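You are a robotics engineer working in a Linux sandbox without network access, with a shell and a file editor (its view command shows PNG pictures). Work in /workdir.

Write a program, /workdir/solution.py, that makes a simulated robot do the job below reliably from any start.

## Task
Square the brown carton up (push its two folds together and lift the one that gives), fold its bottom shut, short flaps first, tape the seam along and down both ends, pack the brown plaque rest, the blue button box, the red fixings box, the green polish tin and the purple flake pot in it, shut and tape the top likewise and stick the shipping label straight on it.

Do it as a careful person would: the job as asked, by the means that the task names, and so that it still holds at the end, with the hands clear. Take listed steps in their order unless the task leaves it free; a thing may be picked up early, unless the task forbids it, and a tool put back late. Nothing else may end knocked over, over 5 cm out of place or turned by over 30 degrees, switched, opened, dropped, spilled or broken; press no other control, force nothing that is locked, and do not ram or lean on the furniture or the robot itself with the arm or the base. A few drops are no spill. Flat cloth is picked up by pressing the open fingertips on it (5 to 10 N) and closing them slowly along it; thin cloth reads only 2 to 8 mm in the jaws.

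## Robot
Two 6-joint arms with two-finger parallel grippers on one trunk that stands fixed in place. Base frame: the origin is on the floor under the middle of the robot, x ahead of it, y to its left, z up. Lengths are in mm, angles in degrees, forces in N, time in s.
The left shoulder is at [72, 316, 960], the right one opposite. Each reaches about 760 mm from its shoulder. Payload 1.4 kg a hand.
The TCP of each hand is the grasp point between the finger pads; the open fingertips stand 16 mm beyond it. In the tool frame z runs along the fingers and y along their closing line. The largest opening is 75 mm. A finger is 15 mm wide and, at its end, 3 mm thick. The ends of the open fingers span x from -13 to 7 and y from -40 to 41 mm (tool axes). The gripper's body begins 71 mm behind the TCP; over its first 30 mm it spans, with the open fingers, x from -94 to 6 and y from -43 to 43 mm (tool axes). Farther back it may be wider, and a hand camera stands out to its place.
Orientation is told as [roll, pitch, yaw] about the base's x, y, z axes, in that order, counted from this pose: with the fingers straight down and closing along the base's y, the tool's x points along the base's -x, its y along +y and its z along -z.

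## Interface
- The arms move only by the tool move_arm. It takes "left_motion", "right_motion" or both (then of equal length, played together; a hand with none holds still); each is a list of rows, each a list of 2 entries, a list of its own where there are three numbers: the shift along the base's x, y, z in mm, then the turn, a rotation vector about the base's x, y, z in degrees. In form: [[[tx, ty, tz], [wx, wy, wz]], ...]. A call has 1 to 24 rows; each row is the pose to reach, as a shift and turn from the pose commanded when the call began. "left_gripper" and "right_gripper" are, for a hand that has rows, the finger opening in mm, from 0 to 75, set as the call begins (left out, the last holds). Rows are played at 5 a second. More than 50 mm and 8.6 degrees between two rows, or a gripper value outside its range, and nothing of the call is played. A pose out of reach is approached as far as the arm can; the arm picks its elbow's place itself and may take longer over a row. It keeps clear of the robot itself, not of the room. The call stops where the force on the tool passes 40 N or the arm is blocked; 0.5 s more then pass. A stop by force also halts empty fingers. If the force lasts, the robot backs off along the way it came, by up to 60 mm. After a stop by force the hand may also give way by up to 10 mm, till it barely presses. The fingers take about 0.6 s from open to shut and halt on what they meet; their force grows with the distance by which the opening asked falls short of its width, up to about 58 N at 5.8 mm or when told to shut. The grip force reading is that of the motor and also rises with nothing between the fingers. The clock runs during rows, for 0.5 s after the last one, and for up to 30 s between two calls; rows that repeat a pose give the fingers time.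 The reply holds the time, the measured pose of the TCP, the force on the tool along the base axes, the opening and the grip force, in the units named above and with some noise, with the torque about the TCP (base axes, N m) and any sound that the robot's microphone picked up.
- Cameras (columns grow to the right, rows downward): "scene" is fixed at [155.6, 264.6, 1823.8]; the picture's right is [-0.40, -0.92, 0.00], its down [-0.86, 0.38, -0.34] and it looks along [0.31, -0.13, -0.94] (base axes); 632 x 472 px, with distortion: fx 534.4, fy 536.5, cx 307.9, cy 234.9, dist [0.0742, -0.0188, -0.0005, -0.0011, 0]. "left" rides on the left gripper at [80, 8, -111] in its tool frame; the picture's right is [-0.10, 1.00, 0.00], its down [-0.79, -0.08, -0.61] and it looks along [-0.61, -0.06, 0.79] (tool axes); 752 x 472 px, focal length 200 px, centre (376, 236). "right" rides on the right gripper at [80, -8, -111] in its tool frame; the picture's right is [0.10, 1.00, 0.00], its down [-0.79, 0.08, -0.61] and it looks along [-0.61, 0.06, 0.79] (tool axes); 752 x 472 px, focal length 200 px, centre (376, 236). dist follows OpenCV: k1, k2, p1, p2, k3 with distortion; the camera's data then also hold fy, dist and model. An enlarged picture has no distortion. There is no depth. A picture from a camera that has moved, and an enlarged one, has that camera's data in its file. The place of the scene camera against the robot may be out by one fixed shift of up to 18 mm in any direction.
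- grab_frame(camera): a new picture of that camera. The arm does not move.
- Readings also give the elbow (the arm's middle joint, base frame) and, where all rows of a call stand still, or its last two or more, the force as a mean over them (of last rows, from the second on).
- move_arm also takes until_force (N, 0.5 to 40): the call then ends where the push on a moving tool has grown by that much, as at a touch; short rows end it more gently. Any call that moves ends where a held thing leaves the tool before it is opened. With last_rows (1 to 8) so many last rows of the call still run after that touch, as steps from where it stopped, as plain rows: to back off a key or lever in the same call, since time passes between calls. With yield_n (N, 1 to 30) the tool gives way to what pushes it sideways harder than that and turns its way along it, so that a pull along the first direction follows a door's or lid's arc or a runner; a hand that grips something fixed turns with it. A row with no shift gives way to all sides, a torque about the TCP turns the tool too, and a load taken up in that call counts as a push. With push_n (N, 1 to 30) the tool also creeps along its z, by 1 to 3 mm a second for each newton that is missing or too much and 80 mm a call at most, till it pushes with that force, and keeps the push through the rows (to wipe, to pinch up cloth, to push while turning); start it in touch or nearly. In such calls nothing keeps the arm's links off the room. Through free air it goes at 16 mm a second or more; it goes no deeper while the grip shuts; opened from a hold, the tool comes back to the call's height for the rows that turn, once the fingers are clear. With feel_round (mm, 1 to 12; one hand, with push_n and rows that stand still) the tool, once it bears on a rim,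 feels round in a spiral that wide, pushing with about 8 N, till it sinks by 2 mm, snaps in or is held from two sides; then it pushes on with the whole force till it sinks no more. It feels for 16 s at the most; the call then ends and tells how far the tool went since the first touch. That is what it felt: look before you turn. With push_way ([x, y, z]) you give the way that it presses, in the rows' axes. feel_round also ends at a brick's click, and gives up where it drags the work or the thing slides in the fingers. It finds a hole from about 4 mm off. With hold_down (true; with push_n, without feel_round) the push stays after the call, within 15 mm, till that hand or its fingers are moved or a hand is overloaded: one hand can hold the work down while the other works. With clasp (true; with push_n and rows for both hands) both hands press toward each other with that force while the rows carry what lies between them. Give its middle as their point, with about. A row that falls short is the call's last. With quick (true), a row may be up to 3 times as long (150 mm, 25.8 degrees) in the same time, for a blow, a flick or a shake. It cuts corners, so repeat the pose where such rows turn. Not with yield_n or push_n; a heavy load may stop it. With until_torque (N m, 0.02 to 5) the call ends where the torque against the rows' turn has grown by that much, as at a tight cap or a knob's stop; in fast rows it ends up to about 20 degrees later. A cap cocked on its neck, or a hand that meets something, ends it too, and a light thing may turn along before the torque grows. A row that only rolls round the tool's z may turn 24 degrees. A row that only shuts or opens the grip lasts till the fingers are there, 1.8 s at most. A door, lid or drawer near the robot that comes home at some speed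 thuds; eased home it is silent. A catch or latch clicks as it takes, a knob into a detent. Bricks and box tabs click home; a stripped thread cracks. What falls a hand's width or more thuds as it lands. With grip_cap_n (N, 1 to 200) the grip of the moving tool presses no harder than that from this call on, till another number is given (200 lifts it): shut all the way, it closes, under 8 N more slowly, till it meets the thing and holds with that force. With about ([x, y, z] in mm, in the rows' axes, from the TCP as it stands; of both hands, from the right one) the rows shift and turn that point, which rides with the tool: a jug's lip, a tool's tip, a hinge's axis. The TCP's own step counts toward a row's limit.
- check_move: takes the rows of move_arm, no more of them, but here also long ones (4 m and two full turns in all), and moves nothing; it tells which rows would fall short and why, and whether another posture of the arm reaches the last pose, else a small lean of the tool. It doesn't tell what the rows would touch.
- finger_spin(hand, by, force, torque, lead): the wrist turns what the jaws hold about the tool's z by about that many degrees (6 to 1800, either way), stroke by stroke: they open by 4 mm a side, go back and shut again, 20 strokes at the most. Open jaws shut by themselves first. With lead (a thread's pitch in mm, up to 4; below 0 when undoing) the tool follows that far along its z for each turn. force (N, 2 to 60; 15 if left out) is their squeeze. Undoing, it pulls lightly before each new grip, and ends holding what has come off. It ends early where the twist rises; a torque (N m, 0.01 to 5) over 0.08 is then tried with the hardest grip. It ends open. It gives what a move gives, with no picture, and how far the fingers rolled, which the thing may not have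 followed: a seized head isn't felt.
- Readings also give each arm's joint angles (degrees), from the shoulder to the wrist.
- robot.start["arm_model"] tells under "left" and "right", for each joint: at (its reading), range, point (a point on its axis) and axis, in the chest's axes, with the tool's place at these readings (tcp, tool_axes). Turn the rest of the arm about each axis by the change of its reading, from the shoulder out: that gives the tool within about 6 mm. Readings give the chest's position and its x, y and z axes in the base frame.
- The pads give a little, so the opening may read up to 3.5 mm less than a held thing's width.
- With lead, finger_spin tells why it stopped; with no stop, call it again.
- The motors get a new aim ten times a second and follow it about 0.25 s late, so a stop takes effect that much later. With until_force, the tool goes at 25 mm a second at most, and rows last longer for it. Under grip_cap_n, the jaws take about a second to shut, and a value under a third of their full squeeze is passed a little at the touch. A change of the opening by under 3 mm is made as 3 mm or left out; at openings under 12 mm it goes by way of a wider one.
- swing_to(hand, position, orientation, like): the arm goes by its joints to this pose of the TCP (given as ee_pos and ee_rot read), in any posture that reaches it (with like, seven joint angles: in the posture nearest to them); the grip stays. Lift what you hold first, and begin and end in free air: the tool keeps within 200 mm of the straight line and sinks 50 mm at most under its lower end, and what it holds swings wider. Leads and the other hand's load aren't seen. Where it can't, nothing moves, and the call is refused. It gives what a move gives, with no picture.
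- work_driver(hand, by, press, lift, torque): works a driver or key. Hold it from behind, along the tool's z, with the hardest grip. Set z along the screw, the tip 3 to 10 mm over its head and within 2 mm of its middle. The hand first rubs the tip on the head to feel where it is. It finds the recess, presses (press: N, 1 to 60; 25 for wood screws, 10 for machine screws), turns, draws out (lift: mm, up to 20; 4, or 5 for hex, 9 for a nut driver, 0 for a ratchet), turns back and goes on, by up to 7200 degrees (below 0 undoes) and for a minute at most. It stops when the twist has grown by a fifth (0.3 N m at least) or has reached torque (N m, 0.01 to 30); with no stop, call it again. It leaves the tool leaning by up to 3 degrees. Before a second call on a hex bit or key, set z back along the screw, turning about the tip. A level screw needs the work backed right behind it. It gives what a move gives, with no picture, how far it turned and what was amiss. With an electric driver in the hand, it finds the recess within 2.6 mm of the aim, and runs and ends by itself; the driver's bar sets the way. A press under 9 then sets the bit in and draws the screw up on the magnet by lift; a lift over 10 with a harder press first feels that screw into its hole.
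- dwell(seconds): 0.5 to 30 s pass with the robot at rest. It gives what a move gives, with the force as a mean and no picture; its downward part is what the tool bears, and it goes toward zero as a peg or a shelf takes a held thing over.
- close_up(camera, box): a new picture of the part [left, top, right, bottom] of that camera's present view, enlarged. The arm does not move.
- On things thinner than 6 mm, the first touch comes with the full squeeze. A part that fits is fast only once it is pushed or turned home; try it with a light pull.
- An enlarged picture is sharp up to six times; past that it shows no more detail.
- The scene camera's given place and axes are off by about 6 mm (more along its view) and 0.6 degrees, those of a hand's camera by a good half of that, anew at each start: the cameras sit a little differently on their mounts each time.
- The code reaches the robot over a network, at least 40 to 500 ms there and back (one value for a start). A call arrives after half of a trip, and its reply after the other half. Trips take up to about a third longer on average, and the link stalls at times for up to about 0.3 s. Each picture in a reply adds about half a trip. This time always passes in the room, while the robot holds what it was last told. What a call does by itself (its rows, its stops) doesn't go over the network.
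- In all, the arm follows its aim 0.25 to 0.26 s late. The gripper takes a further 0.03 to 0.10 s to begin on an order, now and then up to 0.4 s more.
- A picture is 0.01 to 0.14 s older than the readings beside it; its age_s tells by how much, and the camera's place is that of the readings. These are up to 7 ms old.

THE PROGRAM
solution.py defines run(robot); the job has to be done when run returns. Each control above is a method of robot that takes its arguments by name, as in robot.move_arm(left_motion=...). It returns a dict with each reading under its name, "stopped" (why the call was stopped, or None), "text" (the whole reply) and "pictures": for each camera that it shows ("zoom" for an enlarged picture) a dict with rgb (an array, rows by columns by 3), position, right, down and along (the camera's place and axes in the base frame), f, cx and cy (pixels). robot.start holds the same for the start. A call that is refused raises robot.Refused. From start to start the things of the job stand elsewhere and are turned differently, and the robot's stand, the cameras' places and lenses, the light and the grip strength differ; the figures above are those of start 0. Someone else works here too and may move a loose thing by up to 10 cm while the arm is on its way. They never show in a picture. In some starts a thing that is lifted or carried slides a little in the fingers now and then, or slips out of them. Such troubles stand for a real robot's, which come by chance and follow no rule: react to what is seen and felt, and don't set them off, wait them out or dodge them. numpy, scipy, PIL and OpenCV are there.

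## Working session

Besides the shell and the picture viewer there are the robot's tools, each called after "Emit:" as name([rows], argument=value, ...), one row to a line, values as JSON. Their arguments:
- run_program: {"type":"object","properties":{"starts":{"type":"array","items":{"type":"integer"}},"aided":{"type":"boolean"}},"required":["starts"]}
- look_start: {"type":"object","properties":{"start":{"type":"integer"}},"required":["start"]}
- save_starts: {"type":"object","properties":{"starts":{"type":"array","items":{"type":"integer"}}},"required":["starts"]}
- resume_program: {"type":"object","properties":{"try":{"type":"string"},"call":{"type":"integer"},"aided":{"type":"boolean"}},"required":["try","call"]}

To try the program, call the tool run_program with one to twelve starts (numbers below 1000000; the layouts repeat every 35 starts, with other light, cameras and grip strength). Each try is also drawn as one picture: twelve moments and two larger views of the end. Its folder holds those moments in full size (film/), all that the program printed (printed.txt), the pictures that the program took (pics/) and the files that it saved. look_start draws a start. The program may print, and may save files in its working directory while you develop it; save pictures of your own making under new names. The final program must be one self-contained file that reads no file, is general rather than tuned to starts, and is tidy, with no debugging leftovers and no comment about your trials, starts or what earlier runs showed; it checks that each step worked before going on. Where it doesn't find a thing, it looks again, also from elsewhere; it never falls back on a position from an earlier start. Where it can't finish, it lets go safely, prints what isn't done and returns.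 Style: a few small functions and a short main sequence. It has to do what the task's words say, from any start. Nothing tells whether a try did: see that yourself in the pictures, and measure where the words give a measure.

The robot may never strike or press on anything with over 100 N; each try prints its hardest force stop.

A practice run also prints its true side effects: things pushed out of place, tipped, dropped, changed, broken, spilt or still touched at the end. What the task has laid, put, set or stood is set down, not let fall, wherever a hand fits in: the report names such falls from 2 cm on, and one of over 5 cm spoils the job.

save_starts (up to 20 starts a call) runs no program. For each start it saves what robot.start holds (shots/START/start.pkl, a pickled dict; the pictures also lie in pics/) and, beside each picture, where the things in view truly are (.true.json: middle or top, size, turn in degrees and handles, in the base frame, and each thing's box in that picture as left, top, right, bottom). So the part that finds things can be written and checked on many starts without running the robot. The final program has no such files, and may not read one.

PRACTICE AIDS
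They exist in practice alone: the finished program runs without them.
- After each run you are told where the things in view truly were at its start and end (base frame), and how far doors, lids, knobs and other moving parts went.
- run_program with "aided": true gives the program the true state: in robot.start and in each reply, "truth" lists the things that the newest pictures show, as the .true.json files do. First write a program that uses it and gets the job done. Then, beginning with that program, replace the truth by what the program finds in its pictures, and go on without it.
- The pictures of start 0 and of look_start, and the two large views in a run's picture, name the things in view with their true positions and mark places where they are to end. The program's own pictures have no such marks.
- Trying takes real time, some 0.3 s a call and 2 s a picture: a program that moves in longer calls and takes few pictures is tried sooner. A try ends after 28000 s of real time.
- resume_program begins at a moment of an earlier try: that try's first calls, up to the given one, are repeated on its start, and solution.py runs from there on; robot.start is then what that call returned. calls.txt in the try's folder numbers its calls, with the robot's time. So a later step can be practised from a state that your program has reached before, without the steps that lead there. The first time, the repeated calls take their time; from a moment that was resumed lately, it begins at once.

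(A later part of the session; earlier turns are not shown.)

```bash
cd /workdir; wc -l dev/src/*; cat dev/src/4_steps*
```

```text
  433 dev/src/1_core.py
  140 dev/src/2_calib.py
  203 dev/src/3_vision.py
  373 dev/src/4_steps.py
  185 dev/src/5_pack.py
   27 dev/src/9_main.py
 1361 total
# ---------------------------------------------------------------- the bench

class Bench:
    """Where the things of the job were last seen, and where the carton is worked on."""

    def __init__(self, rig):
        views = survey(rig)
        points = adjust(rig, views)

        def find(faces, guess, reach, twist):
            for view in views:
                view.eye, view.axes = rig.camera_pose(view.camera, view.joints, rig.errors[view.camera])
            return fit([overhead(views, faces[0][0][0, 2])], faces, guess, reach, twist)[0]

        self.carton = find(FLAT_CARTON, Place(450, 0, 0), 200, 40)
        x, y, z = ((points - self.carton.at()) @ self.carton.axes).T
        rig.table = rig.table + (np.median(z[(abs(x) < 130) & (abs(y) < 200)]) - 13.5) * Z
        self.board = find(PACKING_BOARD, Place(470, -380, 0), 200, 20)
        self.gun = find(GUN, self.board, 200, 40)
        self.label = find(label_shape(LABEL_HEIGHT), self.board, 150, 15)
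        self.items = {item: find(item.shape(), Place(480, 400, 0), 320, item.twist) for item in ITEMS}
        self.order = find(ORDER_BOARD, Place(*np.mean(list(self.items.values()), 0)[:2], self.items[ITEMS[0]].yaw), 40, 5)
        x, y, z = points.T
        self.plan(find(TABLE_EDGE, Place(300, 0, 0), 140, 6).x, np.percentile(np.r_[x[(x > 540) & (abs(y + 30) < 110) & (z > 40)], 900], 5))

    def plan(self, table_edge, free_to):
        edge = max(self.board.at(-170, 140)[1], self.board.at(170, 140)[1], self.gun.at(39, 10)[1] + 52)
        goods = np.concatenate([rim(item.shape(), place) for item, place in self.items.items()])
        self.obstacles = np.r_[goods, rim(ORDER_BOARD, self.order), rim(PACKING_BOARD, self.board), rim(GUN, self.gun),
                               rim(TABLE_EDGE, Place(free_to - 15, 0, 0))]
        self.spot = Place(max(table_edge + 100, 415), max(edge + 220, min(goods[:, 1].min() - 240, 0)), 0)
        self.taping = Place(max(np.clip(free_to - 190, 425, 445), table_edge + 70), max(edge + 120, -45), -81)
        self.packing = self.spot._replace(x=min(self.spot.x, self.taping.x - 10))
        self.turning = self.spot._replace(y=max(self.spot.y, edge + 258))
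        self.flat = max((Place(x, y, 0) for x in np.arange(max(table_edge + 60, 290), 530, 10)
                         for y in edge + np.arange(200, 270, 3)), key=self.ease_of_opening)

    def ease_of_opening(self, flat):
        """Room for the flat carton and for a finger beside each fold, less a little for lying off the spot."""
        x, y, z = ((self.obstacles - flat.at()) @ flat.axes).T
        carton = np.maximum(abs(x) - 130, abs(y) - 200)
        fingers = np.max([abs(y) - np.where(y > 0, 214 + z, 220 + .3 * z), -12 - x, x - 8 - z], axis=0)
        return min(carton.min(), fingers.min(), 14) - abs(vec(*flat) - self.spot) @ (.08, .02, .5)


def see_carton(rig, bench, shapes, guess=None):
    guess = guess or bench.carton
    stand_back(rig, bench.spot.y)
    state, bench.carton = locate(rig, "carton", shapes, guess)
    return state


# ---------------------------------------------------------------- squaring up

def finger(hand, lean, yaw=0):
    """Fingers that lean in from the hand's own side."""
    return pointing(yaw, 0, -SIDE[hand] * lean)


def drag_flat(rig, start, goal):
    def press(hand, place, height, force=0):
        return place.aim((0, 130 * SIDE[hand], height), place.axes.T @ DOWN, -force * Z)

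    rig.both(press, [(start, 130), (start, 25)], grip=0)
    beyond = Place(*(goal.at() + 8 * unit(goal.at() - start.at()))[:2], goal.yaw)
    rig.both(press, [(start, 10, 5)] * 3 + [(beyond, 10, 5), (goal, 16)], step=10)
    rig.both(press, [(goal, 130)])


def left_fold(base, shear, force=0):
    y, z = np.interp(shear, (45, 75, 110), (122, 117, 135)), np.interp(shear, (45, 75), (1, 30))
    return base.aim((0, y, z), finger("left", np.interp(shear, (70, 110), (28, 50))), -force * Y)


def prise(rig, base):
    """Pushes the two folds together and lifts the right one as it gives. `base` is the wall on the table."""
    def at_fold(hand, shear, force=0, away=0, up=0):
        along, out = vec(0, -cos(shear), sin(shear)), vec(0, -sin(shear), -cos(shear))
        fold, share = WIDTH * along - LENGTH / 2 * Y, np.interp(shear, (30, 90), (0, 1))
        point = fold + (1 - share) * vec(0, -5, -6) + share * (6 * out - 16 * along + 3 * Z)
        aim = base.aim(point, finger("right", np.interp(shear, (20, 90), (0, 15))), force * unit(122 * Y - fold))
        aim = aim if hand == "right" else left_fold(base, min(shear, 52), force)
        return aim.shifted(vec(0, SIDE[hand] * away, felt_table[hand] + up))

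    felt_table = dict.fromkeys(SIDE, 0)
    rig.both(at_fold, [(2, 0, 11, 120), (2, 0, 11, 30)], grip=0)
    rig.both(at_fold, [(2, 0, 11, -11)], step=8, rest=1)
    felt_table = {hand: min(rig.where(hand)[2] - 1, 5) for hand in SIDE}
    rig.both(at_fold, [(2, 0, 11), *np.linspace((2, 0), (3.5, 10), 5)], step=12)
    if rig.span() < 385:
        raise Stopped("a finger has missed its fold")
    rig.both(at_fold, [*np.linspace((4, 13), (6, 24), 5), (8, 25)], step=12)
    rig.both(at_fold, [(12, 22), (20, 14), (30, 9), (45, 6), (60, 5), (75, 4)], step=20)
    rig.both(at_fold, [(60,), (45,), (30,), (20,), (15, 0, 15, 10), (15, 0, 15, 110)])


def overbend(rig, base, shear, goal, seconds):
    """Takes the raised fold between two fingers and bends the walls well past square, so that they spring back to it."""
    def top_fold(place, angle, push=0, press=0, away=0):
        y = np.interp(angle, (60, 90, 110), (42, 31, 24)) - LENGTH / 2 - WIDTH * cos(angle)
        return place.aim((0, y - away, WIDTH * sin(angle) + 7 + away), finger("right", np.interp(angle, (110, 150), (30, 0))),
                         push * Y - press * Z, TIP + 20 * Y)

    stop, start = left_fold(base, shear), top_fold(base, shear)
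    rig.grip("right", 40)
    rig.move([stop.shifted(vec(0, y, z)) for y, z in ((40, 150), (12, 10), (0, 0))],
             [start.shifted(vec(0, -y, z)) for y, z in ((70, 70), (22, 25), (18, 0), (0, 0))])
    stages = [(base, angle) for angle in (45, 60, 75) if angle > shear] + [(goal, angle) for angle in (90, 100, 110)]
    rig.move([left_fold(place, angle, 3) for place, angle in stages],
             [top_fold(place, angle, 3, np.interp(angle, (90, 110), (3, 10))) for place, angle in stages], step=25)
    rig.move(rig.shifted("left", vec(0, 40, 20), vec(0, 90, 60), vec(0, 170, 130)), [top_fold(goal, 115, 0, 8)])
    rig.move(right=[top_fold(goal, 125, 0, 4), top_fold(goal, 135, 0, 4)], step=8)
    rig.wait(seconds)
    rig.move(right=[top_fold(goal, angle, away=away) for angle, away in ((120, 0), (110, 0), (100, 0), (90, 8), (80, 15), (75, 50))],
             step=20)


SHEARS = {shear: lying(standing(FLAP, shear=shear), FLAP + DEPTH / 2, shear) for shear in range(10, 110, 8)}
SHEARS[2] = [(corners - WIDTH / 2 * Y, None) for corners, _ in FLAT_CARTON]


def square_up(rig, bench):
    guess, most = bench.carton.moved(y=WIDTH / 2), 2
    for attempt in range(10):
        shear = see_carton(rig, bench, {shear: faces for shear, faces in SHEARS.items() if shear <= most}, guess)
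        guess, flat = bench.carton, bench.carton.moved(y=-WIDTH / 2)
        if shear > 80:
            return
        with rig.backing_off():
            if shear > 10:
                guess, most = bench.spot._replace(x=np.clip(bench.spot.x, flat.x - 40, flat.x + 40)), 110
                overbend(rig, bench.carton, shear, guess, 5 if shear < 50 else 12)
            elif bench.ease_of_opening(flat) > bench.ease_of_opening(bench.flat) - 3 - 3 * attempt:
                most = 42
                prise(rig, bench.carton)
            else:
                guess = bench.flat.moved(y=WIDTH / 2)
                drag_flat(rig, flat, bench.flat)
    raise Failed("the carton does not stay square")


# ---------------------------------------------------------------- moving the carton

BOTTOM_UP, UPRIGHT = FLAP, 2


def tip_forward(rig, start, hold, goal, set_down):
    """Clasps the short walls at `hold` (x, z), gives the carton a quarter turn and stands it on the goal."""
    def clasp(hand, place, point, pitch, force=8, away=0, spread=60):
        s = SIDE[hand]
        return place.aim((point[0], s * (LENGTH / 2 + CARD + away), point[1]), pointing(90 * s, -spread, s * pitch),
                         -s * force * Y, TIP_EDGE)

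    # A low hold leaves the last degrees to the table, so that the hands stay above what lies beside the carton.
    short = np.interp(set_down[1], (100, 130), (18, 0))
    touch = set_down + (hold[1] * (cos(short) - 1) - set_down[1] * sin(short), hold[1] * sin(short))
    last = 22 - short
    rig.grip("left", 52)
    rig.grip("right", 0)
    rig.both(clasp, [(start, (hold[0], 205), -50, 0, 60, 40), (start, hold + (0, 8), -68, 0, 20, 40)])
    rig.both(clasp, [(start, hold, -68, 0), (start, hold, -68)], step=15, rest=2)
    rig.both(clasp, [(start, hold + (0, 40), -68), (goal, (0, 205), -53), (goal, (touch[0], 205), -23),
                     (goal, touch + (0, 30), last)], step=25)
    rig.both(clasp, [(goal, touch, last), (goal, set_down, last, 5, 0, 60 - short / 2)], step=10, rest=2)
    rig.both(clasp, [(goal, set_down, last, 0, 0, 60 - short / 2), (goal, set_down + (0, 10), last, 0, 10, 35)], step=15)
    rig.both(clasp, [(goal, set_down + (0, 80), 10, 0, 55, 45)])


def slide(rig, floor, half, way):
    """Pinches two opposite walls, `half` from the middle, and leads the carton along the way."""
    def pinch(hand, place, force=0, away=0, up=0):
        s = SIDE[hand]
        aim = place.aim((0, s * (half + CARD + away), max(92, floor + 35) + up), DOWN, -s * force * Y)
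        return aim._replace(axes=finger(hand, 55 - up / 4, .8 * place.yaw + 10 * s))

    rig.both(pinch, [(way[0], 0, 50, 60), (way[0], 0, 20)], grip=0)
    rig.both(pinch, [(way[0],)] + [(place, 5) for place in way] + [(way[-1],)], step=18)
    rig.both(pinch, [(way[-1], 0, 20), (way[-1], 0, 50, 60)])


def bring(rig, bench, floor, faces, goal):
    """Slides and turns the standing carton to the goal, an eighth of a turn at a time."""
    for _ in range(7):
        start = bench.carton
        if start.near(goal, 12, 3.5):
            return
        error = goal.yaw - start.yaw
        first = wrap(start.yaw + 8 * np.sign(error), 90) - 8 * np.sign(error)
        last = np.clip(first + error, -45, 45)
        pivot = bench.packing if abs(error) > 10 else start
        end = goal if last == first + error else pivot
        way = [start._replace(yaw=first)] + [Place(*p) for p in np.linspace((start.x, pivot.y, first), (*pivot[:2], last), 5)]
        with rig.backing_off():
            slide(rig, floor, (LENGTH if abs(wrap(start.yaw - first, 180)) < 45 else WIDTH) / 2, way + [end._replace(yaw=last)])
        see_carton(rig, bench, {0: faces}, end._replace(yaw=start.yaw + last - first))
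    raise Failed("the carton cannot be slid into place")


def turn_over(rig, bench, before, after, hold, set_down):
    for _ in range(3):
        with rig.backing_off():
            tip_forward(rig, bench.carton, vec(*hold), bench.turning, vec(*set_down))
        if see_carton(rig, bench, {False: before, True: after}, bench.turning):
            return
    raise Failed("the carton cannot be turned over")


def stand_bottom_up(rig, bench):
    turn_over(rig, bench, SHEARS[90], standing(BOTTOM_UP), (0, 138), (50, 136))


def stand_upright(rig, bench):
    on_its_side = lying(standing(UPRIGHT), UPRIGHT + DEPTH / 2)
    bring(rig, bench, BOTTOM_UP, taped(BOTTOM_UP), bench.turning)
    turn_over(rig, bench, taped(BOTTOM_UP), on_its_side, (-15, 143), (8, 103))
    turn_over(rig, bench, on_its_side, standing(UPRIGHT), (-40, 138), (50, 95))


# ---------------------------------------------------------------- flaps and tape

def at_flap(hand, place, hinge, axes, angle, force, away, radius):
    inward = -SIDE[hand] * Y
    along, out = inward * sin(angle) + Z * cos(angle), Z * sin(angle) - inward * cos(angle)
    point = hinge[1] * Z - hinge[0] * inward + radius * along + (CARD + away) * out
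    return place._replace(yaw=wrap(place.yaw, 90)).aim(point, axes, -force * out, TIP_EDGE)


def fold_short_flaps(rig, bench, floor):
    """Bends both short flaps far in, so that they spring back to about level."""
    def flap(hand, angle, force=0, away=0):
        axes = pointing(-90 * SIDE[hand], np.interp(angle, (0, 90, 135, 160), (60, 45, 30, 10)))
        return at_flap(hand, bench.carton, (LENGTH / 2, floor + DEPTH), axes, angle, force, away, 57)

    for _ in range(3):
        with rig.backing_off():
            rig.both(flap, [(-20, 0, 50), (-20, 0, 10)], grip=0)
            rig.both(flap, [(0,), (22, 2), (45, 3), (68, 3), (90, 3), (110, 3), (130, 3), (150, 3)], step=20)
            rig.wait(22)
            rig.both(flap, [(110,), (85,), (70, 0, 30), (30, 0, 70)])
        if see_carton(rig, bench, {angle: standing(floor, (angle, 0)) for angle in (0, 50, 72, 79, 82, 85, 88)}) > 75:
            return
    raise Failed("the short flaps do not stay folded")


def holding(seam, top, y=-8, up=0, force=11, against=0):
    return seam.aim((-10, y, top + 2 + up), finger("left", 58, 5), vec(against, 0, -force))


def fold_long_flaps(rig, bench, floor):
    """Shuts both long flaps and leaves the left finger on the seam."""
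    def flap(hand, angle, force=0, away=0):
        return at_flap(hand, bench.carton, (WIDTH / 2, floor + DEPTH + 2), finger(hand, 58, 12 * SIDE[hand]), angle, force, away, 57)

    seam, top = bench.carton.moved(yaw=90), floor + DEPTH + 4
    rig.both(flap, [(0, 0, 60), (0, 0, 15)], grip=0)
    rig.both(flap, [(0,), (22, 3)], step=20)
    for force in range(9, 26, 4):
        rig.both(flap, [(28, force)], rest=6)
        if rig.span() < 113:
            break
    else:
        raise Stopped("the long flaps jam on the short ones")
    rig.both(flap, [(50, 4), (68, 3), (90, 6)], step=20)
    rig.wait(8)
    rig.move([holding(seam, top, 25, 8, 0), holding(seam, top, -8, 8, 0), holding(seam, top)], step=12)
    rig.move(right=rig.shifted("right", vec(0, -15, 30), vec(0, -80, 70)) + [watching("right", seam.y)], rest=1)


GUN_GRIP, GUN_HAND = vec(-55, -18, 0), pointing(0, 14)
GUN_MIDDLE, ROLLER = (vec((35, -5, 0), (142, -47, 0)) - GUN_GRIP) @ GUN_HAND


def at_gun(place, up=0):
    return place.aim(GUN_GRIP + (GUN_HEIGHT + up) * Z, GUN_HAND, at=ZERO)


def handle_outline(rig):
    """The pixels that the gripped red handle takes up in the right hand's picture."""
    red, green, blue = np.float32(rig.look("right").rgb[:215, 250:500]).transpose(2, 0, 1)
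    blobs = cv2.findContours(np.uint8(.6 * red + blue > 2 * green), cv2.RETR_EXTERNAL, cv2.CHAIN_APPROX_SIMPLE)[0]
    if not blobs:
        raise Stopped("the tape gun is not in the hand")
    return cv2.fillConvexPoly(np.zeros(red.shape), cv2.convexHull(max(blobs, key=cv2.contourArea)), 1) > 0


def take_gun(rig, bench):
    """Lifts the gun, from its board or from the table, and takes it anew if it swivels in the fingers."""
    shapes = {level: [(corners + level * Z, colour) for corners, colour in GUN] for level in (0, -BOARD)}
    place = bench.gun
    for _ in range(7):
        rig.move(right=[at_gun(place, 170)], grip=55, rest=1)
        guess, (level, place) = place, locate(rig, "tape gun", shapes, place, ["right"], twist=30)
        if not place.near(guess, 20, 10):
            continue
        rig.move(right=[at_gun(place, 50), at_gun(place, level)], step=25, rest=1)
        if rig.take("right", Load(at_gun(bench.gun), 22, 3.2, GUN_MIDDLE)):
            seated = handle_outline(rig)
            rig.move(right=[at_gun(place, 10), at_gun(place, 200)], step=30, rest=2)
            if (handle_outline(rig) ^ seated).sum() < .25 * seated.sum():
                return
        rig.put_back("right")
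    raise Failed("the tape gun cannot be gripped")


def run_tape(rig, seam, top):
    """Rolls a strip up the far wall, along the seam and down the near wall. Tells whether it did not snap before the cut."""
    def roller(x, z, slope, force=ZERO, place=seam):
        return place.aim((x, 0, top + z), turn(90 * X) @ turn(-slope * Z) @ GUN_HAND, force, ROLLER)

    def roll(held_at, stages, step):
        rig.heard = ""
        rig.move([holding(seam, top, held_at, against=-stage[3][0] if stage[3:] else 0) for stage in stages],
                 [roller(*stage) for stage in stages], step=step)
        return "rip" in rig.heard and "snap" not in rig.heard

    wall, edge = LENGTH / 2 + 15, LENGTH / 2 - 8
    beside = roller(110, 45, 48, place=seam.moved(0, -170, -20))
    rig.swing(right=beside)
    rig.move(right=[roller(wall + 20, 40, 60)])
    roll(-8, [(wall + 17, -68, 76)], 15)
    whole = roll(-8, [(wall, -68, 76, -7 * X)] * 2 + [(wall, -10, 68, -7 * X)], 5)
    whole &= roll(-8, [(wall + 3, -10, 68), (wall + 3, 22, 60), (edge, 22, 55), (edge, 12, 55, -7 * Z), (50, 12, 52, -8 * Z)], 9)
    rig.move([holding(seam, top, y, 25, 0) for y in (-3, 50)] + [holding(seam, top, 50)], step=15)
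    whole &= roll(50, [(40, 12, 52, -9 * Z), (-edge, 12, 45, -9 * Z), (-edge, 18, 45), (-wall - 5, 18, 40), (-wall - 5, -14, 36)], 10)
    whole &= roll(50, [(-wall, -14, 36, 9 * X), (-wall, -45, 35, 9 * X)], 5)
    roll(50, [(-wall, -60, 35, 9 * X), (-wall, -60, 49, 8 * X), (-wall, -60, 60, 8 * X)], 5)
    roll(50, [(-wall - 22, -60, 60), (-wall - 22, 30, 55)], 15)
    rig.move(rig.shifted("left", vec(0, 10, 40), vec(0, 100, 80)), [roller(-80, 45, 50), beside])
    return whole


def is_taped(rig, seam, top):
    """Whether tape, warmer in colour than the card, lies on both sides of the whole seam and down the near wall."""
    middles = [seam.at(x, 0, top) for x in range(-110, 111, 10)] + [seam.at(-LENGTH / 2 - CARD, 0, top - z) for z in (14, 24, 34)]
    points = np.array(middles)[:, None] + np.r_[-12:-3, 4:13, -60:-51, 52:61][:, None] * seam.axes[:, 1]
    view = rig.look("right", points.reshape(-1, 3))
    rgb = sample(view.rgb, view.pixels(points)) + 1.0
    warmth = np.log(rgb[..., 0] / rgb[..., 2]).reshape(len(points), 4, -1).mean(2)
    return (warmth[:, :2].min(1) - warmth[:, 2:].mean(1)).min() > .06


def shut_and_tape(rig, bench, floor):
    fold_short_flaps(rig, bench, floor)
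    held = {angle: standing(floor, (90 if angle else 86, angle)) for angle in (0, 50, 90)}
    free = {**held, 78: standing(floor, (90, 78)), 90: taped(floor)}
    fold, top = 0, floor + DEPTH + 4
    for _ in range(6):
        bring(rig, bench, floor, free[fold], bench.taping)
        whole = False
        with rig.backing_off():
            fold_long_flaps(rig, bench, floor)
            fold, bench.carton = locate(rig, "carton", held if fold < 78 else {90: free[90]}, bench.carton, ["scene", "right"])
            if fold != 90:
                raise Stopped("a long flap has sprung up")
            take_gun(rig, bench)
            whole = run_tape(rig, bench.carton.moved(yaw=90), top)
        rig.put_back("right")
        fold = see_carton(rig, bench, {90: free[90]} if whole else free)
        if whole and is_taped(rig, bench.carton.moved(yaw=90), top):
            return
    raise Failed("no whole strip of tape stays on the seam")


def shut_bottom(rig, bench):
    bring(rig, bench, BOTTOM_UP, standing(BOTTOM_UP), bench.spot)
    shut_and_tape(rig, bench, BOTTOM_UP)


def shut_top(rig, bench):
    bring(rig, bench, UPRIGHT, SPREAD[-40], bench.packing)
    shut_and_tape(rig, bench, UPRIGHT)
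```

```bash
cd /workdir; cat dev/src/3_vision*; cat dev/src/5_pack*; cat dev/src/9_main*
```

```text
# ---------------------------------------------------------------- shapes: lists of (corners, colour)

def rectangle(length, width, z, x=0, y=0, colour=None):
    return vec(x, y, z) + vec((1, 1, 0), (-1, 1, 0), (-1, -1, 0), (1, -1, 0)) * (length / 2, width / 2, 0), colour


def disc(length, width, z, x=0, y=0, colour=None):
    return vec(*[(x + length / 2 * cos(a), y + width / 2 * sin(a), z) for a in range(0, 360, 15)]), colour


def line(*ends):
    return vec(*ends), None


def rim(faces, place):
    """Points along the outline of a shape's first face."""
    corners = faces[0][0] @ place.axes.T + place.at()
    return np.concatenate(np.linspace(corners, np.roll(corners, 1, 0), 200 // len(corners)))


LENGTH, WIDTH, DEPTH, FLAP, CARD, TAPE = 240, 170, 101, 85, 3.5, 48
BOARD, GUN_HEIGHT, LABEL_HEIGHT = 15, 44, 90
OPEN, SHUT = (0, 0), (90, 90)
WHITE, DARK, RED, ORANGE = (238, 234, 230), (75, 72, 72), (215, 60, 45), (205, 120, 45)

FLAT_CARTON = [rectangle(271, 410, 11), line((50, 35, 13), (135, 35, 13)), line((-50, 35, 13), (-135, 35, 13))]
TABLE_EDGE = [line(-550 * Y, 550 * Y)]
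PACKING_BOARD, ORDER_BOARD = [rectangle(340, 280, BOARD, colour=DARK)], [rectangle(200, 320, BOARD)]
GUN = [disc(108, 108, 68, 39, 10, ORANGE), disc(108, 108, 20, 39, 10), disc(74, 74, 71, 39, 10, RED),
       disc(24, 24, 69, 142, -47), rectangle(121, 21, 58, -92.5, -18, RED), rectangle(121, 21, 30, -92.5, -18)]


class Item(namedtuple("Item", "name outline length width height top side")):
    """A thing to be packed, with the colours of its top and its sides."""

    @property
    def twist(self):
        return 90 * (self.outline is rectangle)

    def shape(self, floor=BOARD):
        return [self.outline(self.length, self.width, floor + z, colour=colour)
                for z, colour in ((self.height, self.top), (0, self.side))]


ITEMS = [Item("brown plaque rest", rectangle, 130, 42, 24, (125, 85, 60), (90, 55, 40)),
         Item("blue button box", rectangle, 100, 56, 28, (75, 98, 140), (45, 62, 95)),
         Item("red fixings box", rectangle, 62, 42, 30, (235, 85, 70), (165, 45, 35)),
         Item("green polish tin", disc, 52, 52, 22, (70, 170, 105), None),
         Item("purple flake pot", disc, 43, 43, 38, WHITE, (85, 60, 115))]


def label_shape(height):
    return [rectangle(114, 76, height, colour=WHITE)]


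def standing(floor, upper=OPEN, shear=90):
    """The carton with its length along y and its walls from `floor` up; `upper` holds the short and long flaps' folds."""
    short, long = (WIDTH + CARD) / 2 * vec(sin(shear), -cos(shear), 0), (LENGTH + CARD) / 2 * Y
    ring = vec(short + long, long - short, -short - long, short - long) + (floor + DEPTH) * Z
    faces = []
    for a, b, fold, drop in zip(ring, np.roll(ring, -1, 0), upper * 2, (3, 0) * 2):
        flap, hinge = FLAP * (np.cross(Z, unit(b - a)) * sin(fold) + Z * cos(fold)), -drop * Z * (fold != 0)
        cut = CARD * unit(np.cross(flap, b - a))
        faces += [(vec(a, b, b + way, a + way) + start, None)
                  for start, way in ((0, -a[2] * Z), (hinge, flap), (hinge + flap - cut / 2, cut))]
    return faces


def taped(floor):
    return standing(floor, SHUT) + [rectangle(TAPE, LENGTH + 2 * CARD, floor + DEPTH + CARD)]


def lying(faces, middle, shear=90):
    """The standing carton, tipped toward the robot; the height `middle` comes to x = 0."""
    return [((corners - middle * Z) @ turn(90 * Y) + (WIDTH / 2 * sin(shear) + CARD) * Z - WIDTH / 2 * cos(shear) * Y, None)
            for corners, _ in faces]


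# ---------------------------------------------------------------- finding things

def overhead(views, height, middle=(480, 0), reach=(400, 720), size=2):
    """The median of all views, redrawn from straight above for things of this height."""
    rows, columns = (np.arange(-r, r + size, size) for r in reach)
    grid = np.stack(np.broadcast_arrays(middle[0] - rows[:, None], middle[1] - columns, height), -1)
    layers, count = [], 0
    for view in views:
        pixels = view.pixels(grid)
        shown = view.shows(pixels)[..., None]
        layers.append(np.where(shown, sample(view.rgb, pixels), 255))
        count = count + shown
    rgb = np.take_along_axis(np.sort(layers, axis=0), count[None] // 2, axis=0)[0]
    return View("overhead", dict(rgb=rgb, position=(*middle, height + 1e5), right=-Y, down=-X, along=-Z,
                                 f=1e5 / size, cx=len(columns) / 2, cy=len(rows) / 2))


def hue(rgb):
    total = np.sum(rgb, -1, keepdims=True, dtype=np.float32) + 30
    return np.concatenate([np.float32(rgb) / total, .15 * np.log(total)], -1)


def unhidden(points, eye, faces):
    seen, rays = np.ones(len(points), bool), unit(eye - points)
    for corners, _ in faces:
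        if len(corners) > 2:
            sides = unit(np.roll(corners, -1, 0) - corners)
            normal = unit(np.cross(sides[0], sides[1]))
            reach = (corners[0] - points) @ normal / (rays @ normal + 1e-9)
            inset = np.cross(sides, (points + rays * reach[:, None])[:, None] - corners) @ normal
            seen &= (reach < 2) | (inset.min(1) < 2)
    return seen


def evidence(view, faces, place, grain):
    """What the view should show of a shape near this place: points, weights, tangents or None, map to read them in."""
    eye = (view.eye - place.at()) @ place.axes
    scale = view.focal[0] / np.linalg.norm(eye - faces[0][0].mean(0))
    blur = .6 * grain * scale
    sides = {tuple(np.round(a + b, 2)): (a, b - a) for corners, _ in faces for a, b in zip(corners, np.roll(corners, -1, 0))}.values()
    spacing = sum(np.linalg.norm(side) for _, side in sides) / (150 if grain > 4 else 500)
    points, tangents = np.swapaxes([(a + side * (i + .5) / n, unit(side)) for a, side in sides
                                    for n in [1 + int(np.linalg.norm(side) / spacing)] for i in range(n)], 0, 1)
    seen = unhidden(points, eye, faces)
    # Edges that coincide in the picture count once.
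    spots = view.pixels(points[seen] @ place.axes.T + place.at()) / (scale * spacing)
    lengths = spacing / np.exp(-distances(spots, spots) ** 2).sum(1).clip(1)
    yield points[seen], lengths, tangents[seen], blurred(view.edges, blur) * max(1, blur / 1.5)
    for corners, colour in faces:
        if colour:
            ring = np.r_[corners, (corners + np.roll(corners, 1, 0)) / 2] if len(corners) == 4 else corners[::2]
            points = np.concatenate([ring + share * (ring.mean(0) - ring) for share in (.15, .3, .6)])
            alike = np.exp(-((hue(view.rgb) - hue(colour)) ** 2).sum(2) / .09 ** 2)
            yield points[unhidden(points, eye, faces)], 1, None, blurred(alike, blur)


# `score` is the mean match of edges and colours, `support` the length of edges found less that of edges missed.
Fit = namedtuple("Fit", "place score support")


def search(views, faces, guess, reach, twist, grain):
    """The best of the places on a grid round the guess."""
    radius = max(np.hypot(*corners[:, :2].T).max() for corners, _ in faces)
    xs, ys, yaws = (np.linspace(-r, r, 1 + 2 * int(np.ceil(r / step)))
                    for r, step in ((reach, grain), (reach, grain), (twist, np.degrees(1.3 * grain / radius))))
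    shifts = np.stack(np.meshgrid(xs, ys, 0), -1).reshape(-1, 1, 3) + guess.at()
    totals, counts, support = np.zeros((2, len(yaws), len(shifts))), np.ones((2, len(yaws), len(shifts))), np.zeros(len(yaws))
    for view in views:
        for points, weights, tangents, chart in evidence(view, faces, guess, grain):
            for i, yaw in enumerate(yaws if len(points) else []):
                frame = turn((guess.yaw + yaw) * Z).T
                pixels = view.pixels(points @ frame + shifts)
                values, shown = sample(chart, pixels), view.shows(pixels) * np.float32(weights)
                if tangents is not None:
                    u, v = unit(view.pixels((points + tangents) @ frame + guess.at()) - pixels[len(shifts) // 2] + 1e-6).T
                    values = values[..., 0] * (v * v - u * u) - values[..., 1] * 2 * u * v
                    support[i] += ((values.clip(0, 1) * shown).max(0) - shown.max(0) / 2).sum()
                totals[int(tangents is None), i] += (values * shown).sum(1)
                counts[int(tangents is None), i] += shown.sum(1)
    scores = (totals / counts.max((1, 2), keepdims=True)).sum(0)
    i, k = np.unravel_index(scores.argmax(), scores.shape)
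    return Fit(Place(*shifts[k, 0, :2], guess.yaw + yaws[i]), scores[i, k], support[i])


def fit(views, faces, guess, reach, twist):
    """Where the shape lies, within `reach` and `twist` of the guess."""
    radius = max(np.hypot(*corners[:, :2].T).max() for corners, _ in faces)
    for grain in (7, 2.3, .7):
        best = search(views, faces, guess, reach, twist, grain)
        guess, reach, twist = best.place, 1.3 * grain, min(twist, np.degrees(1.7 * grain / radius))
    return best


def best_fit(views, shapes, guess, reach, twist):
    return max(((state, fit(views, faces, guess, reach, twist)) for state, faces in shapes.items()), key=lambda f: f[1].support)


def corners_of(shapes, place):
    return np.concatenate([corners for faces in shapes.values() for corners, _ in faces]) @ place.axes.T + place.at()


def glimpse(rig, shapes, guess, cameras, reach, twist, clutter=None):
    """Given a thing's possible shapes by state: its state and place, or None if it is not near the guess."""
    region = np.concatenate([corners_of(shapes, guess) + .7 * reach * way for way in (X, -X, Y, -Y)])
    views = [rig.look(camera, region) for camera in cameras]
    if clutter is not None:
        for view in views:
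            view.blank(clutter)
    state, (place, score, _) = best_fit(views, shapes, guess, reach, twist)
    if score > (.9 if any(colour for _, colour in shapes[state]) else .38):
        return state, place


def locate(rig, name, shapes, guess, cameras=CAMERAS, reach=115, twist=15, clutter=None):
    """Looks for a thing near the guess, then more widely and from elsewhere."""
    for shift in (ZERO, vec(-30, 0, 50), vec(70, 0, 20)):
        if shift.any():
            rig.move(**{hand: rig.shifted(hand, shift) for hand in SIDE if hand in cameras}, rest=1)
            reach, twist = reach + 60, min(2.5 * twist, 90)
        seen = glimpse(rig, shapes, guess, cameras, reach, twist, clutter)
        if seen:
            return seen
    raise Failed(f"the {name} is not to be seen")


# ---------------------------------------------------------------- packing

PAD, GRIP_HEIGHT = 8 * Z, 15
SPREAD = {angle: standing(UPRIGHT, (angle, 0)) for angle in (-35, -40)}
# Each thing's place in the carton, with the tilt and lean at which the hand fits in there.
BERTHS = dict(zip(ITEMS, [(40, 30, 0, 12), (-24, 55, -7, 0), (38, -76, 38, 8), (-24, -80, 40, 0), (-24, -24, 12, 0)]))


def spread_flaps(rig, bench):
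    """Bends the short flaps outward to let a hand in."""
    def flap(hand, angle, up=0):
        point = (0, SIDE[hand] * (LENGTH / 2 - 4 + 55 * sin(angle)), UPRIGHT + DEPTH + 55 * cos(angle) + up)
        return bench.carton.aim(point, finger(hand, 10))

    for _ in range(3):
        with rig.backing_off():
            rig.both(flap, [(-45, 80), (-45,)], grip=0)
            rig.both(flap, [(0,), (30,), (60,), (90,)], step=20, rest=10)
            rig.both(flap, [(30, 10), (30, 90)])
        if see_carton(rig, bench, {0: standing(UPRIGHT), **SPREAD}) < 0:
            return
    raise Failed("the short flaps do not stay spread")


def from_shoulder(place):
    """The place's distance and direction from the left arm's foot."""
    return np.hypot(place.x - 60, place.y - 300), np.degrees(np.arctan2(place.y - 300, place.x - 60))


def lies_in(place, area, length, width):
    x, y, _ = (place.at() - area.at()) @ area.axes
    return abs(x) < length / 2 and abs(y) < width / 2


def floor_under(bench, item, place):
    return BOARD * lies_in(place, bench.order, 200 + item.width, 320 + item.width)


def grasp_for(rig, bench, item, place):
    """A grasp within reach and clear of the carton, tilted as nearly as may be as for packing: tilt and aim."""
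    yaws = place.yaw + vec(0, 180) if item.outline is rectangle else from_shoulder(place)[1] + vec(0, -30, 30, -60, -90)
    bulges = vec((-95, 45, -60), (-95, -45, -60), (100, 20, -130), (100, -10, -130)) - PAD
    height = floor_under(bench, item, place) + GRIP_HEIGHT
    for tilt in sorted(range(-6, 52, 3), key=lambda tilt: abs(tilt - BERTHS[item][2])):
        for lean in (0, 7, -7):
            for yaw in yaws:
                aim = Aim(place.at(z=height + abs(lean) / 3), pointing(yaw, tilt, lean), at=PAD)
                if rig.room("left", aim) > 1 and (aim.point + bulges @ aim.axes.T)[:, 1].min() > bench.carton.y + 185:
                    return tilt, aim


def draw_nearer(rig, item, place):
    """Hooks a fingertip over the far edge of the thing, near one end, and rakes it toward the arm."""
    def hook(back, up, force=ZERO):
        lean = np.interp(distance + beyond - back, (600, 700, 745), (28, 48, 66))
        return hitch.aim((beyond - back, 0, BOARD + item.height + up), pointing(90, 0, -lean), force)

    hitch = min((place.moved(end * .25 * item.length) for end in (1, -1)), key=from_shoulder)
    distance, direction = from_shoulder(hitch)
    hitch, way = hitch._replace(yaw=direction), np.interp(distance, (520, 700), (60, 130))
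    beyond = 11 + next(x for x in range(item.length) if not lies_in(hitch.moved(x), place, item.length, item.width))
    rig.move([hook(30, 120), hook(0, 20)], grip=0)
    rig.move([hook(0, -4, -Z), hook(10, -4, vec(-2, 0, -2)), hook(way, -6, vec(-2, 0, -2)), hook(way, 10)], step=8)
    rig.move([hook(way, 100)])
    return Place(*(place.at() - way * hitch.axes[:, 0])[:2], place.yaw)


def take_item(rig, bench, item):
    """Grips the thing and gives the hand's tilt."""
    place = bench.items[item]
    for _ in range(10):
        guess, (distance, direction) = place, from_shoulder(place)
        rig.move([guess._replace(yaw=direction).aim((-60, 0, 230), pointing(0, np.interp(distance, (450, 720), (0, 45))))],
                 grip=min(item.width + 24, 75), rest=1)
        shapes = {"lying": item.shape(floor_under(bench, item, guess))}
        _, place = locate(rig, item.name, shapes, guess, ["left"], twist=item.twist, clutter=corners_of(SPREAD, bench.carton))
        bench.items[item] = place
        if not place.near(guess, 30):
            continue
        grasp = grasp_for(rig, bench, item, place)
        if not grasp:
            place = draw_nearer(rig, item, place)
            continue
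        tilt, aim = grasp
        rig.move([aim.shifted(190 * Z), aim.shifted(60 * Z)])
        rig.move([aim], step=9, rest=1)
        if rig.take("left", Load(aim, item.width), 15):
            return tilt
        rig.grip("left", 75)
        rig.move(rig.shifted("left", 190 * Z))
    raise Failed(f"the {item.name} cannot be gripped")


def put_item(rig, carton, item, taken_at):
    """Lowers the thing to its berth. Taken at another tilt, it lands on one end and swivels flat in the fingers."""
    def inside(up, slant=0, share=1):
        shift = item.length / 2 * vec(0, np.sign(slant) * (cos(slant) - 1), sin(abs(slant)))
        return carton.aim(vec(share * x, y, 2 * CARD + GRIP_HEIGHT + up) + shift, pointing(-90, tilt, lean), at=PAD)

    x, y, tilt, lean = BERTHS[item]
    rig.move(rig.shifted("left", 30 * Z, 210 * Z))
    rig.swing(left=inside(215, taken_at - tilt, .5))
    rig.move([inside(110, 0, .5), inside(25, taken_at - tilt)], step=30)
    rig.move([inside(0, share * (taken_at - tilt)) for share in (1, .5, 0)], step=8, rest=1)
    rig.grip("left", item.width + 9)
    rig.move([inside(45), inside(110, 0, .5), inside(225, 0, .5)], step=30)


def pack_item(rig, bench, item):
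    tilt = 0
    for _ in range(5):
        with rig.backing_off():
            if not rig.holds("left"):
                tilt = take_item(rig, bench, item)
            try:
                put_item(rig, bench.carton, item, tilt)
            finally:
                bench.items[item] = Place(*rig.where("left")[:2], bench.items[item].yaw)
        see_carton(rig, bench, SPREAD)
        if not rig.holds("left") and lies_in(bench.items[item], bench.carton, WIDTH, LENGTH):
            return
    raise Failed(f"the {item.name} cannot be packed")


def pack(rig, bench):
    bring(rig, bench, UPRIGHT, standing(UPRIGHT), bench.packing)
    spread_flaps(rig, bench)
    for item in sorted(ITEMS, key=lambda item: from_shoulder(bench.items[item])):
        pack_item(rig, bench, item)


# ---------------------------------------------------------------- the label

TOP = UPRIGHT + DEPTH + 4


def take_label(rig, bench):
    def at_end(x, z):
        return bench.label.aim((x, 0, LABEL_HEIGHT + z), pointing(-90, 0, 57))

    shapes = {"on the feeder": label_shape(LABEL_HEIGHT)}
    rig.swing(right=at_end(-70, 110), rest=1)
    seen = locate(rig, "label", shapes, bench.label, ["right"])
    for height in (4, 0, 8):
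        bench.label = seen[1]
        rig.move(right=[at_end(-90, 50), at_end(-78, height)], grip=36, rest=1)
        rig.move(right=[at_end(-42, height)], step=10, rest=1)
        rig.grip("right", 0)
        rig.move(right=[at_end(x, z) for x, z in ((-41, 15), (-38, 35), (-30, 60), (-40, 100), (-60, 140))], step=6, rest=1)
        seen = glimpse(rig, shapes, bench.label, ["right"], 20, 10)
        if not seen:
            return
    raise Failed("the label cannot be taken off its feeder")


def stick_label(rig, goal):
    """Lays the hanging label down from its far end, holds it while the fingers leave, and dabs it on."""
    def hang(x, z):
        return goal.aim((x, 0, TOP + z), pointing(-90, 0, 65))

    def dab(x, z=2, force=6, y=0):
        return goal.aim((x, y, TOP + z), finger("left", 50), -force * Z)

    rig.move([dab(40, 60, 0, 110)], rig.shifted("right", 30 * Z) + [hang(-35, 150), hang(-35, 90)], rest=1)
    rig.move(right=[hang(-33, 65), hang(-33, 45), hang(-37, 25), hang(-41, 10)], step=6)
    rig.move([dab(20, 30, 0), dab(20)], step=15, rest=2)
    rig.move(right=[hang(-41, 14)], grip=12, rest=3)
    rig.move(right=[hang(-75, 20)], step=6)
    rig.move(right=[hang(-120, 60)])
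    for last, x in ((20, -5), (-5, -28), (-28, -48), (-48, 45)):
        rig.move([dab(last, 22, 0), dab(x, 22, 0), dab(x)], step=15, rest=1)
    rig.move([dab(45, 25, 0), dab(40, 60, 0, 110)])


def label(rig, bench):
    take_label(rig, bench)
    bench.carton = locate(rig, "carton", {"taped": taped(UPRIGHT)}, bench.carton, ["scene", "left"])[1]
    goal = bench.carton.moved(38, 0, 90)
    with rig.backing_off():
        stick_label(rig, goal)
    stand_back(rig, bench.spot.y)
    if not locate(rig, "label", {"stuck on": label_shape(TOP)}, goal, reach=30)[1].near(goal, 25, 8):
        raise Failed("the label does not lie straight on the carton")


# ---------------------------------------------------------------- the job

STEPS = [("square the carton up", square_up), ("stand it bottom up", stand_bottom_up), ("shut and tape its bottom", shut_bottom),
         ("stand it upright", stand_upright), ("pack it", pack), ("shut and tape its top", shut_top), ("label it", label)]


def let_go(rig):
    with suppress(Failed):
        rig.draw_back()
    for hand in SIDE:
        with suppress(Failed):
            rig.put_back(hand)
    with suppress(Failed):
        stand_back(rig)


def run(robot):
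    rig, to_do = Rig(robot), list(STEPS)
    try:
        bench = Bench(rig)
        while to_do:
            to_do[0][1](rig, bench)
            del to_do[0]
        print("The carton is packed, taped and labelled.")
    except Failed as failure:
        print(f"Giving up: {failure}. Not done: {', '.join(name for name, _ in to_do)}.")
        let_go(rig)
```

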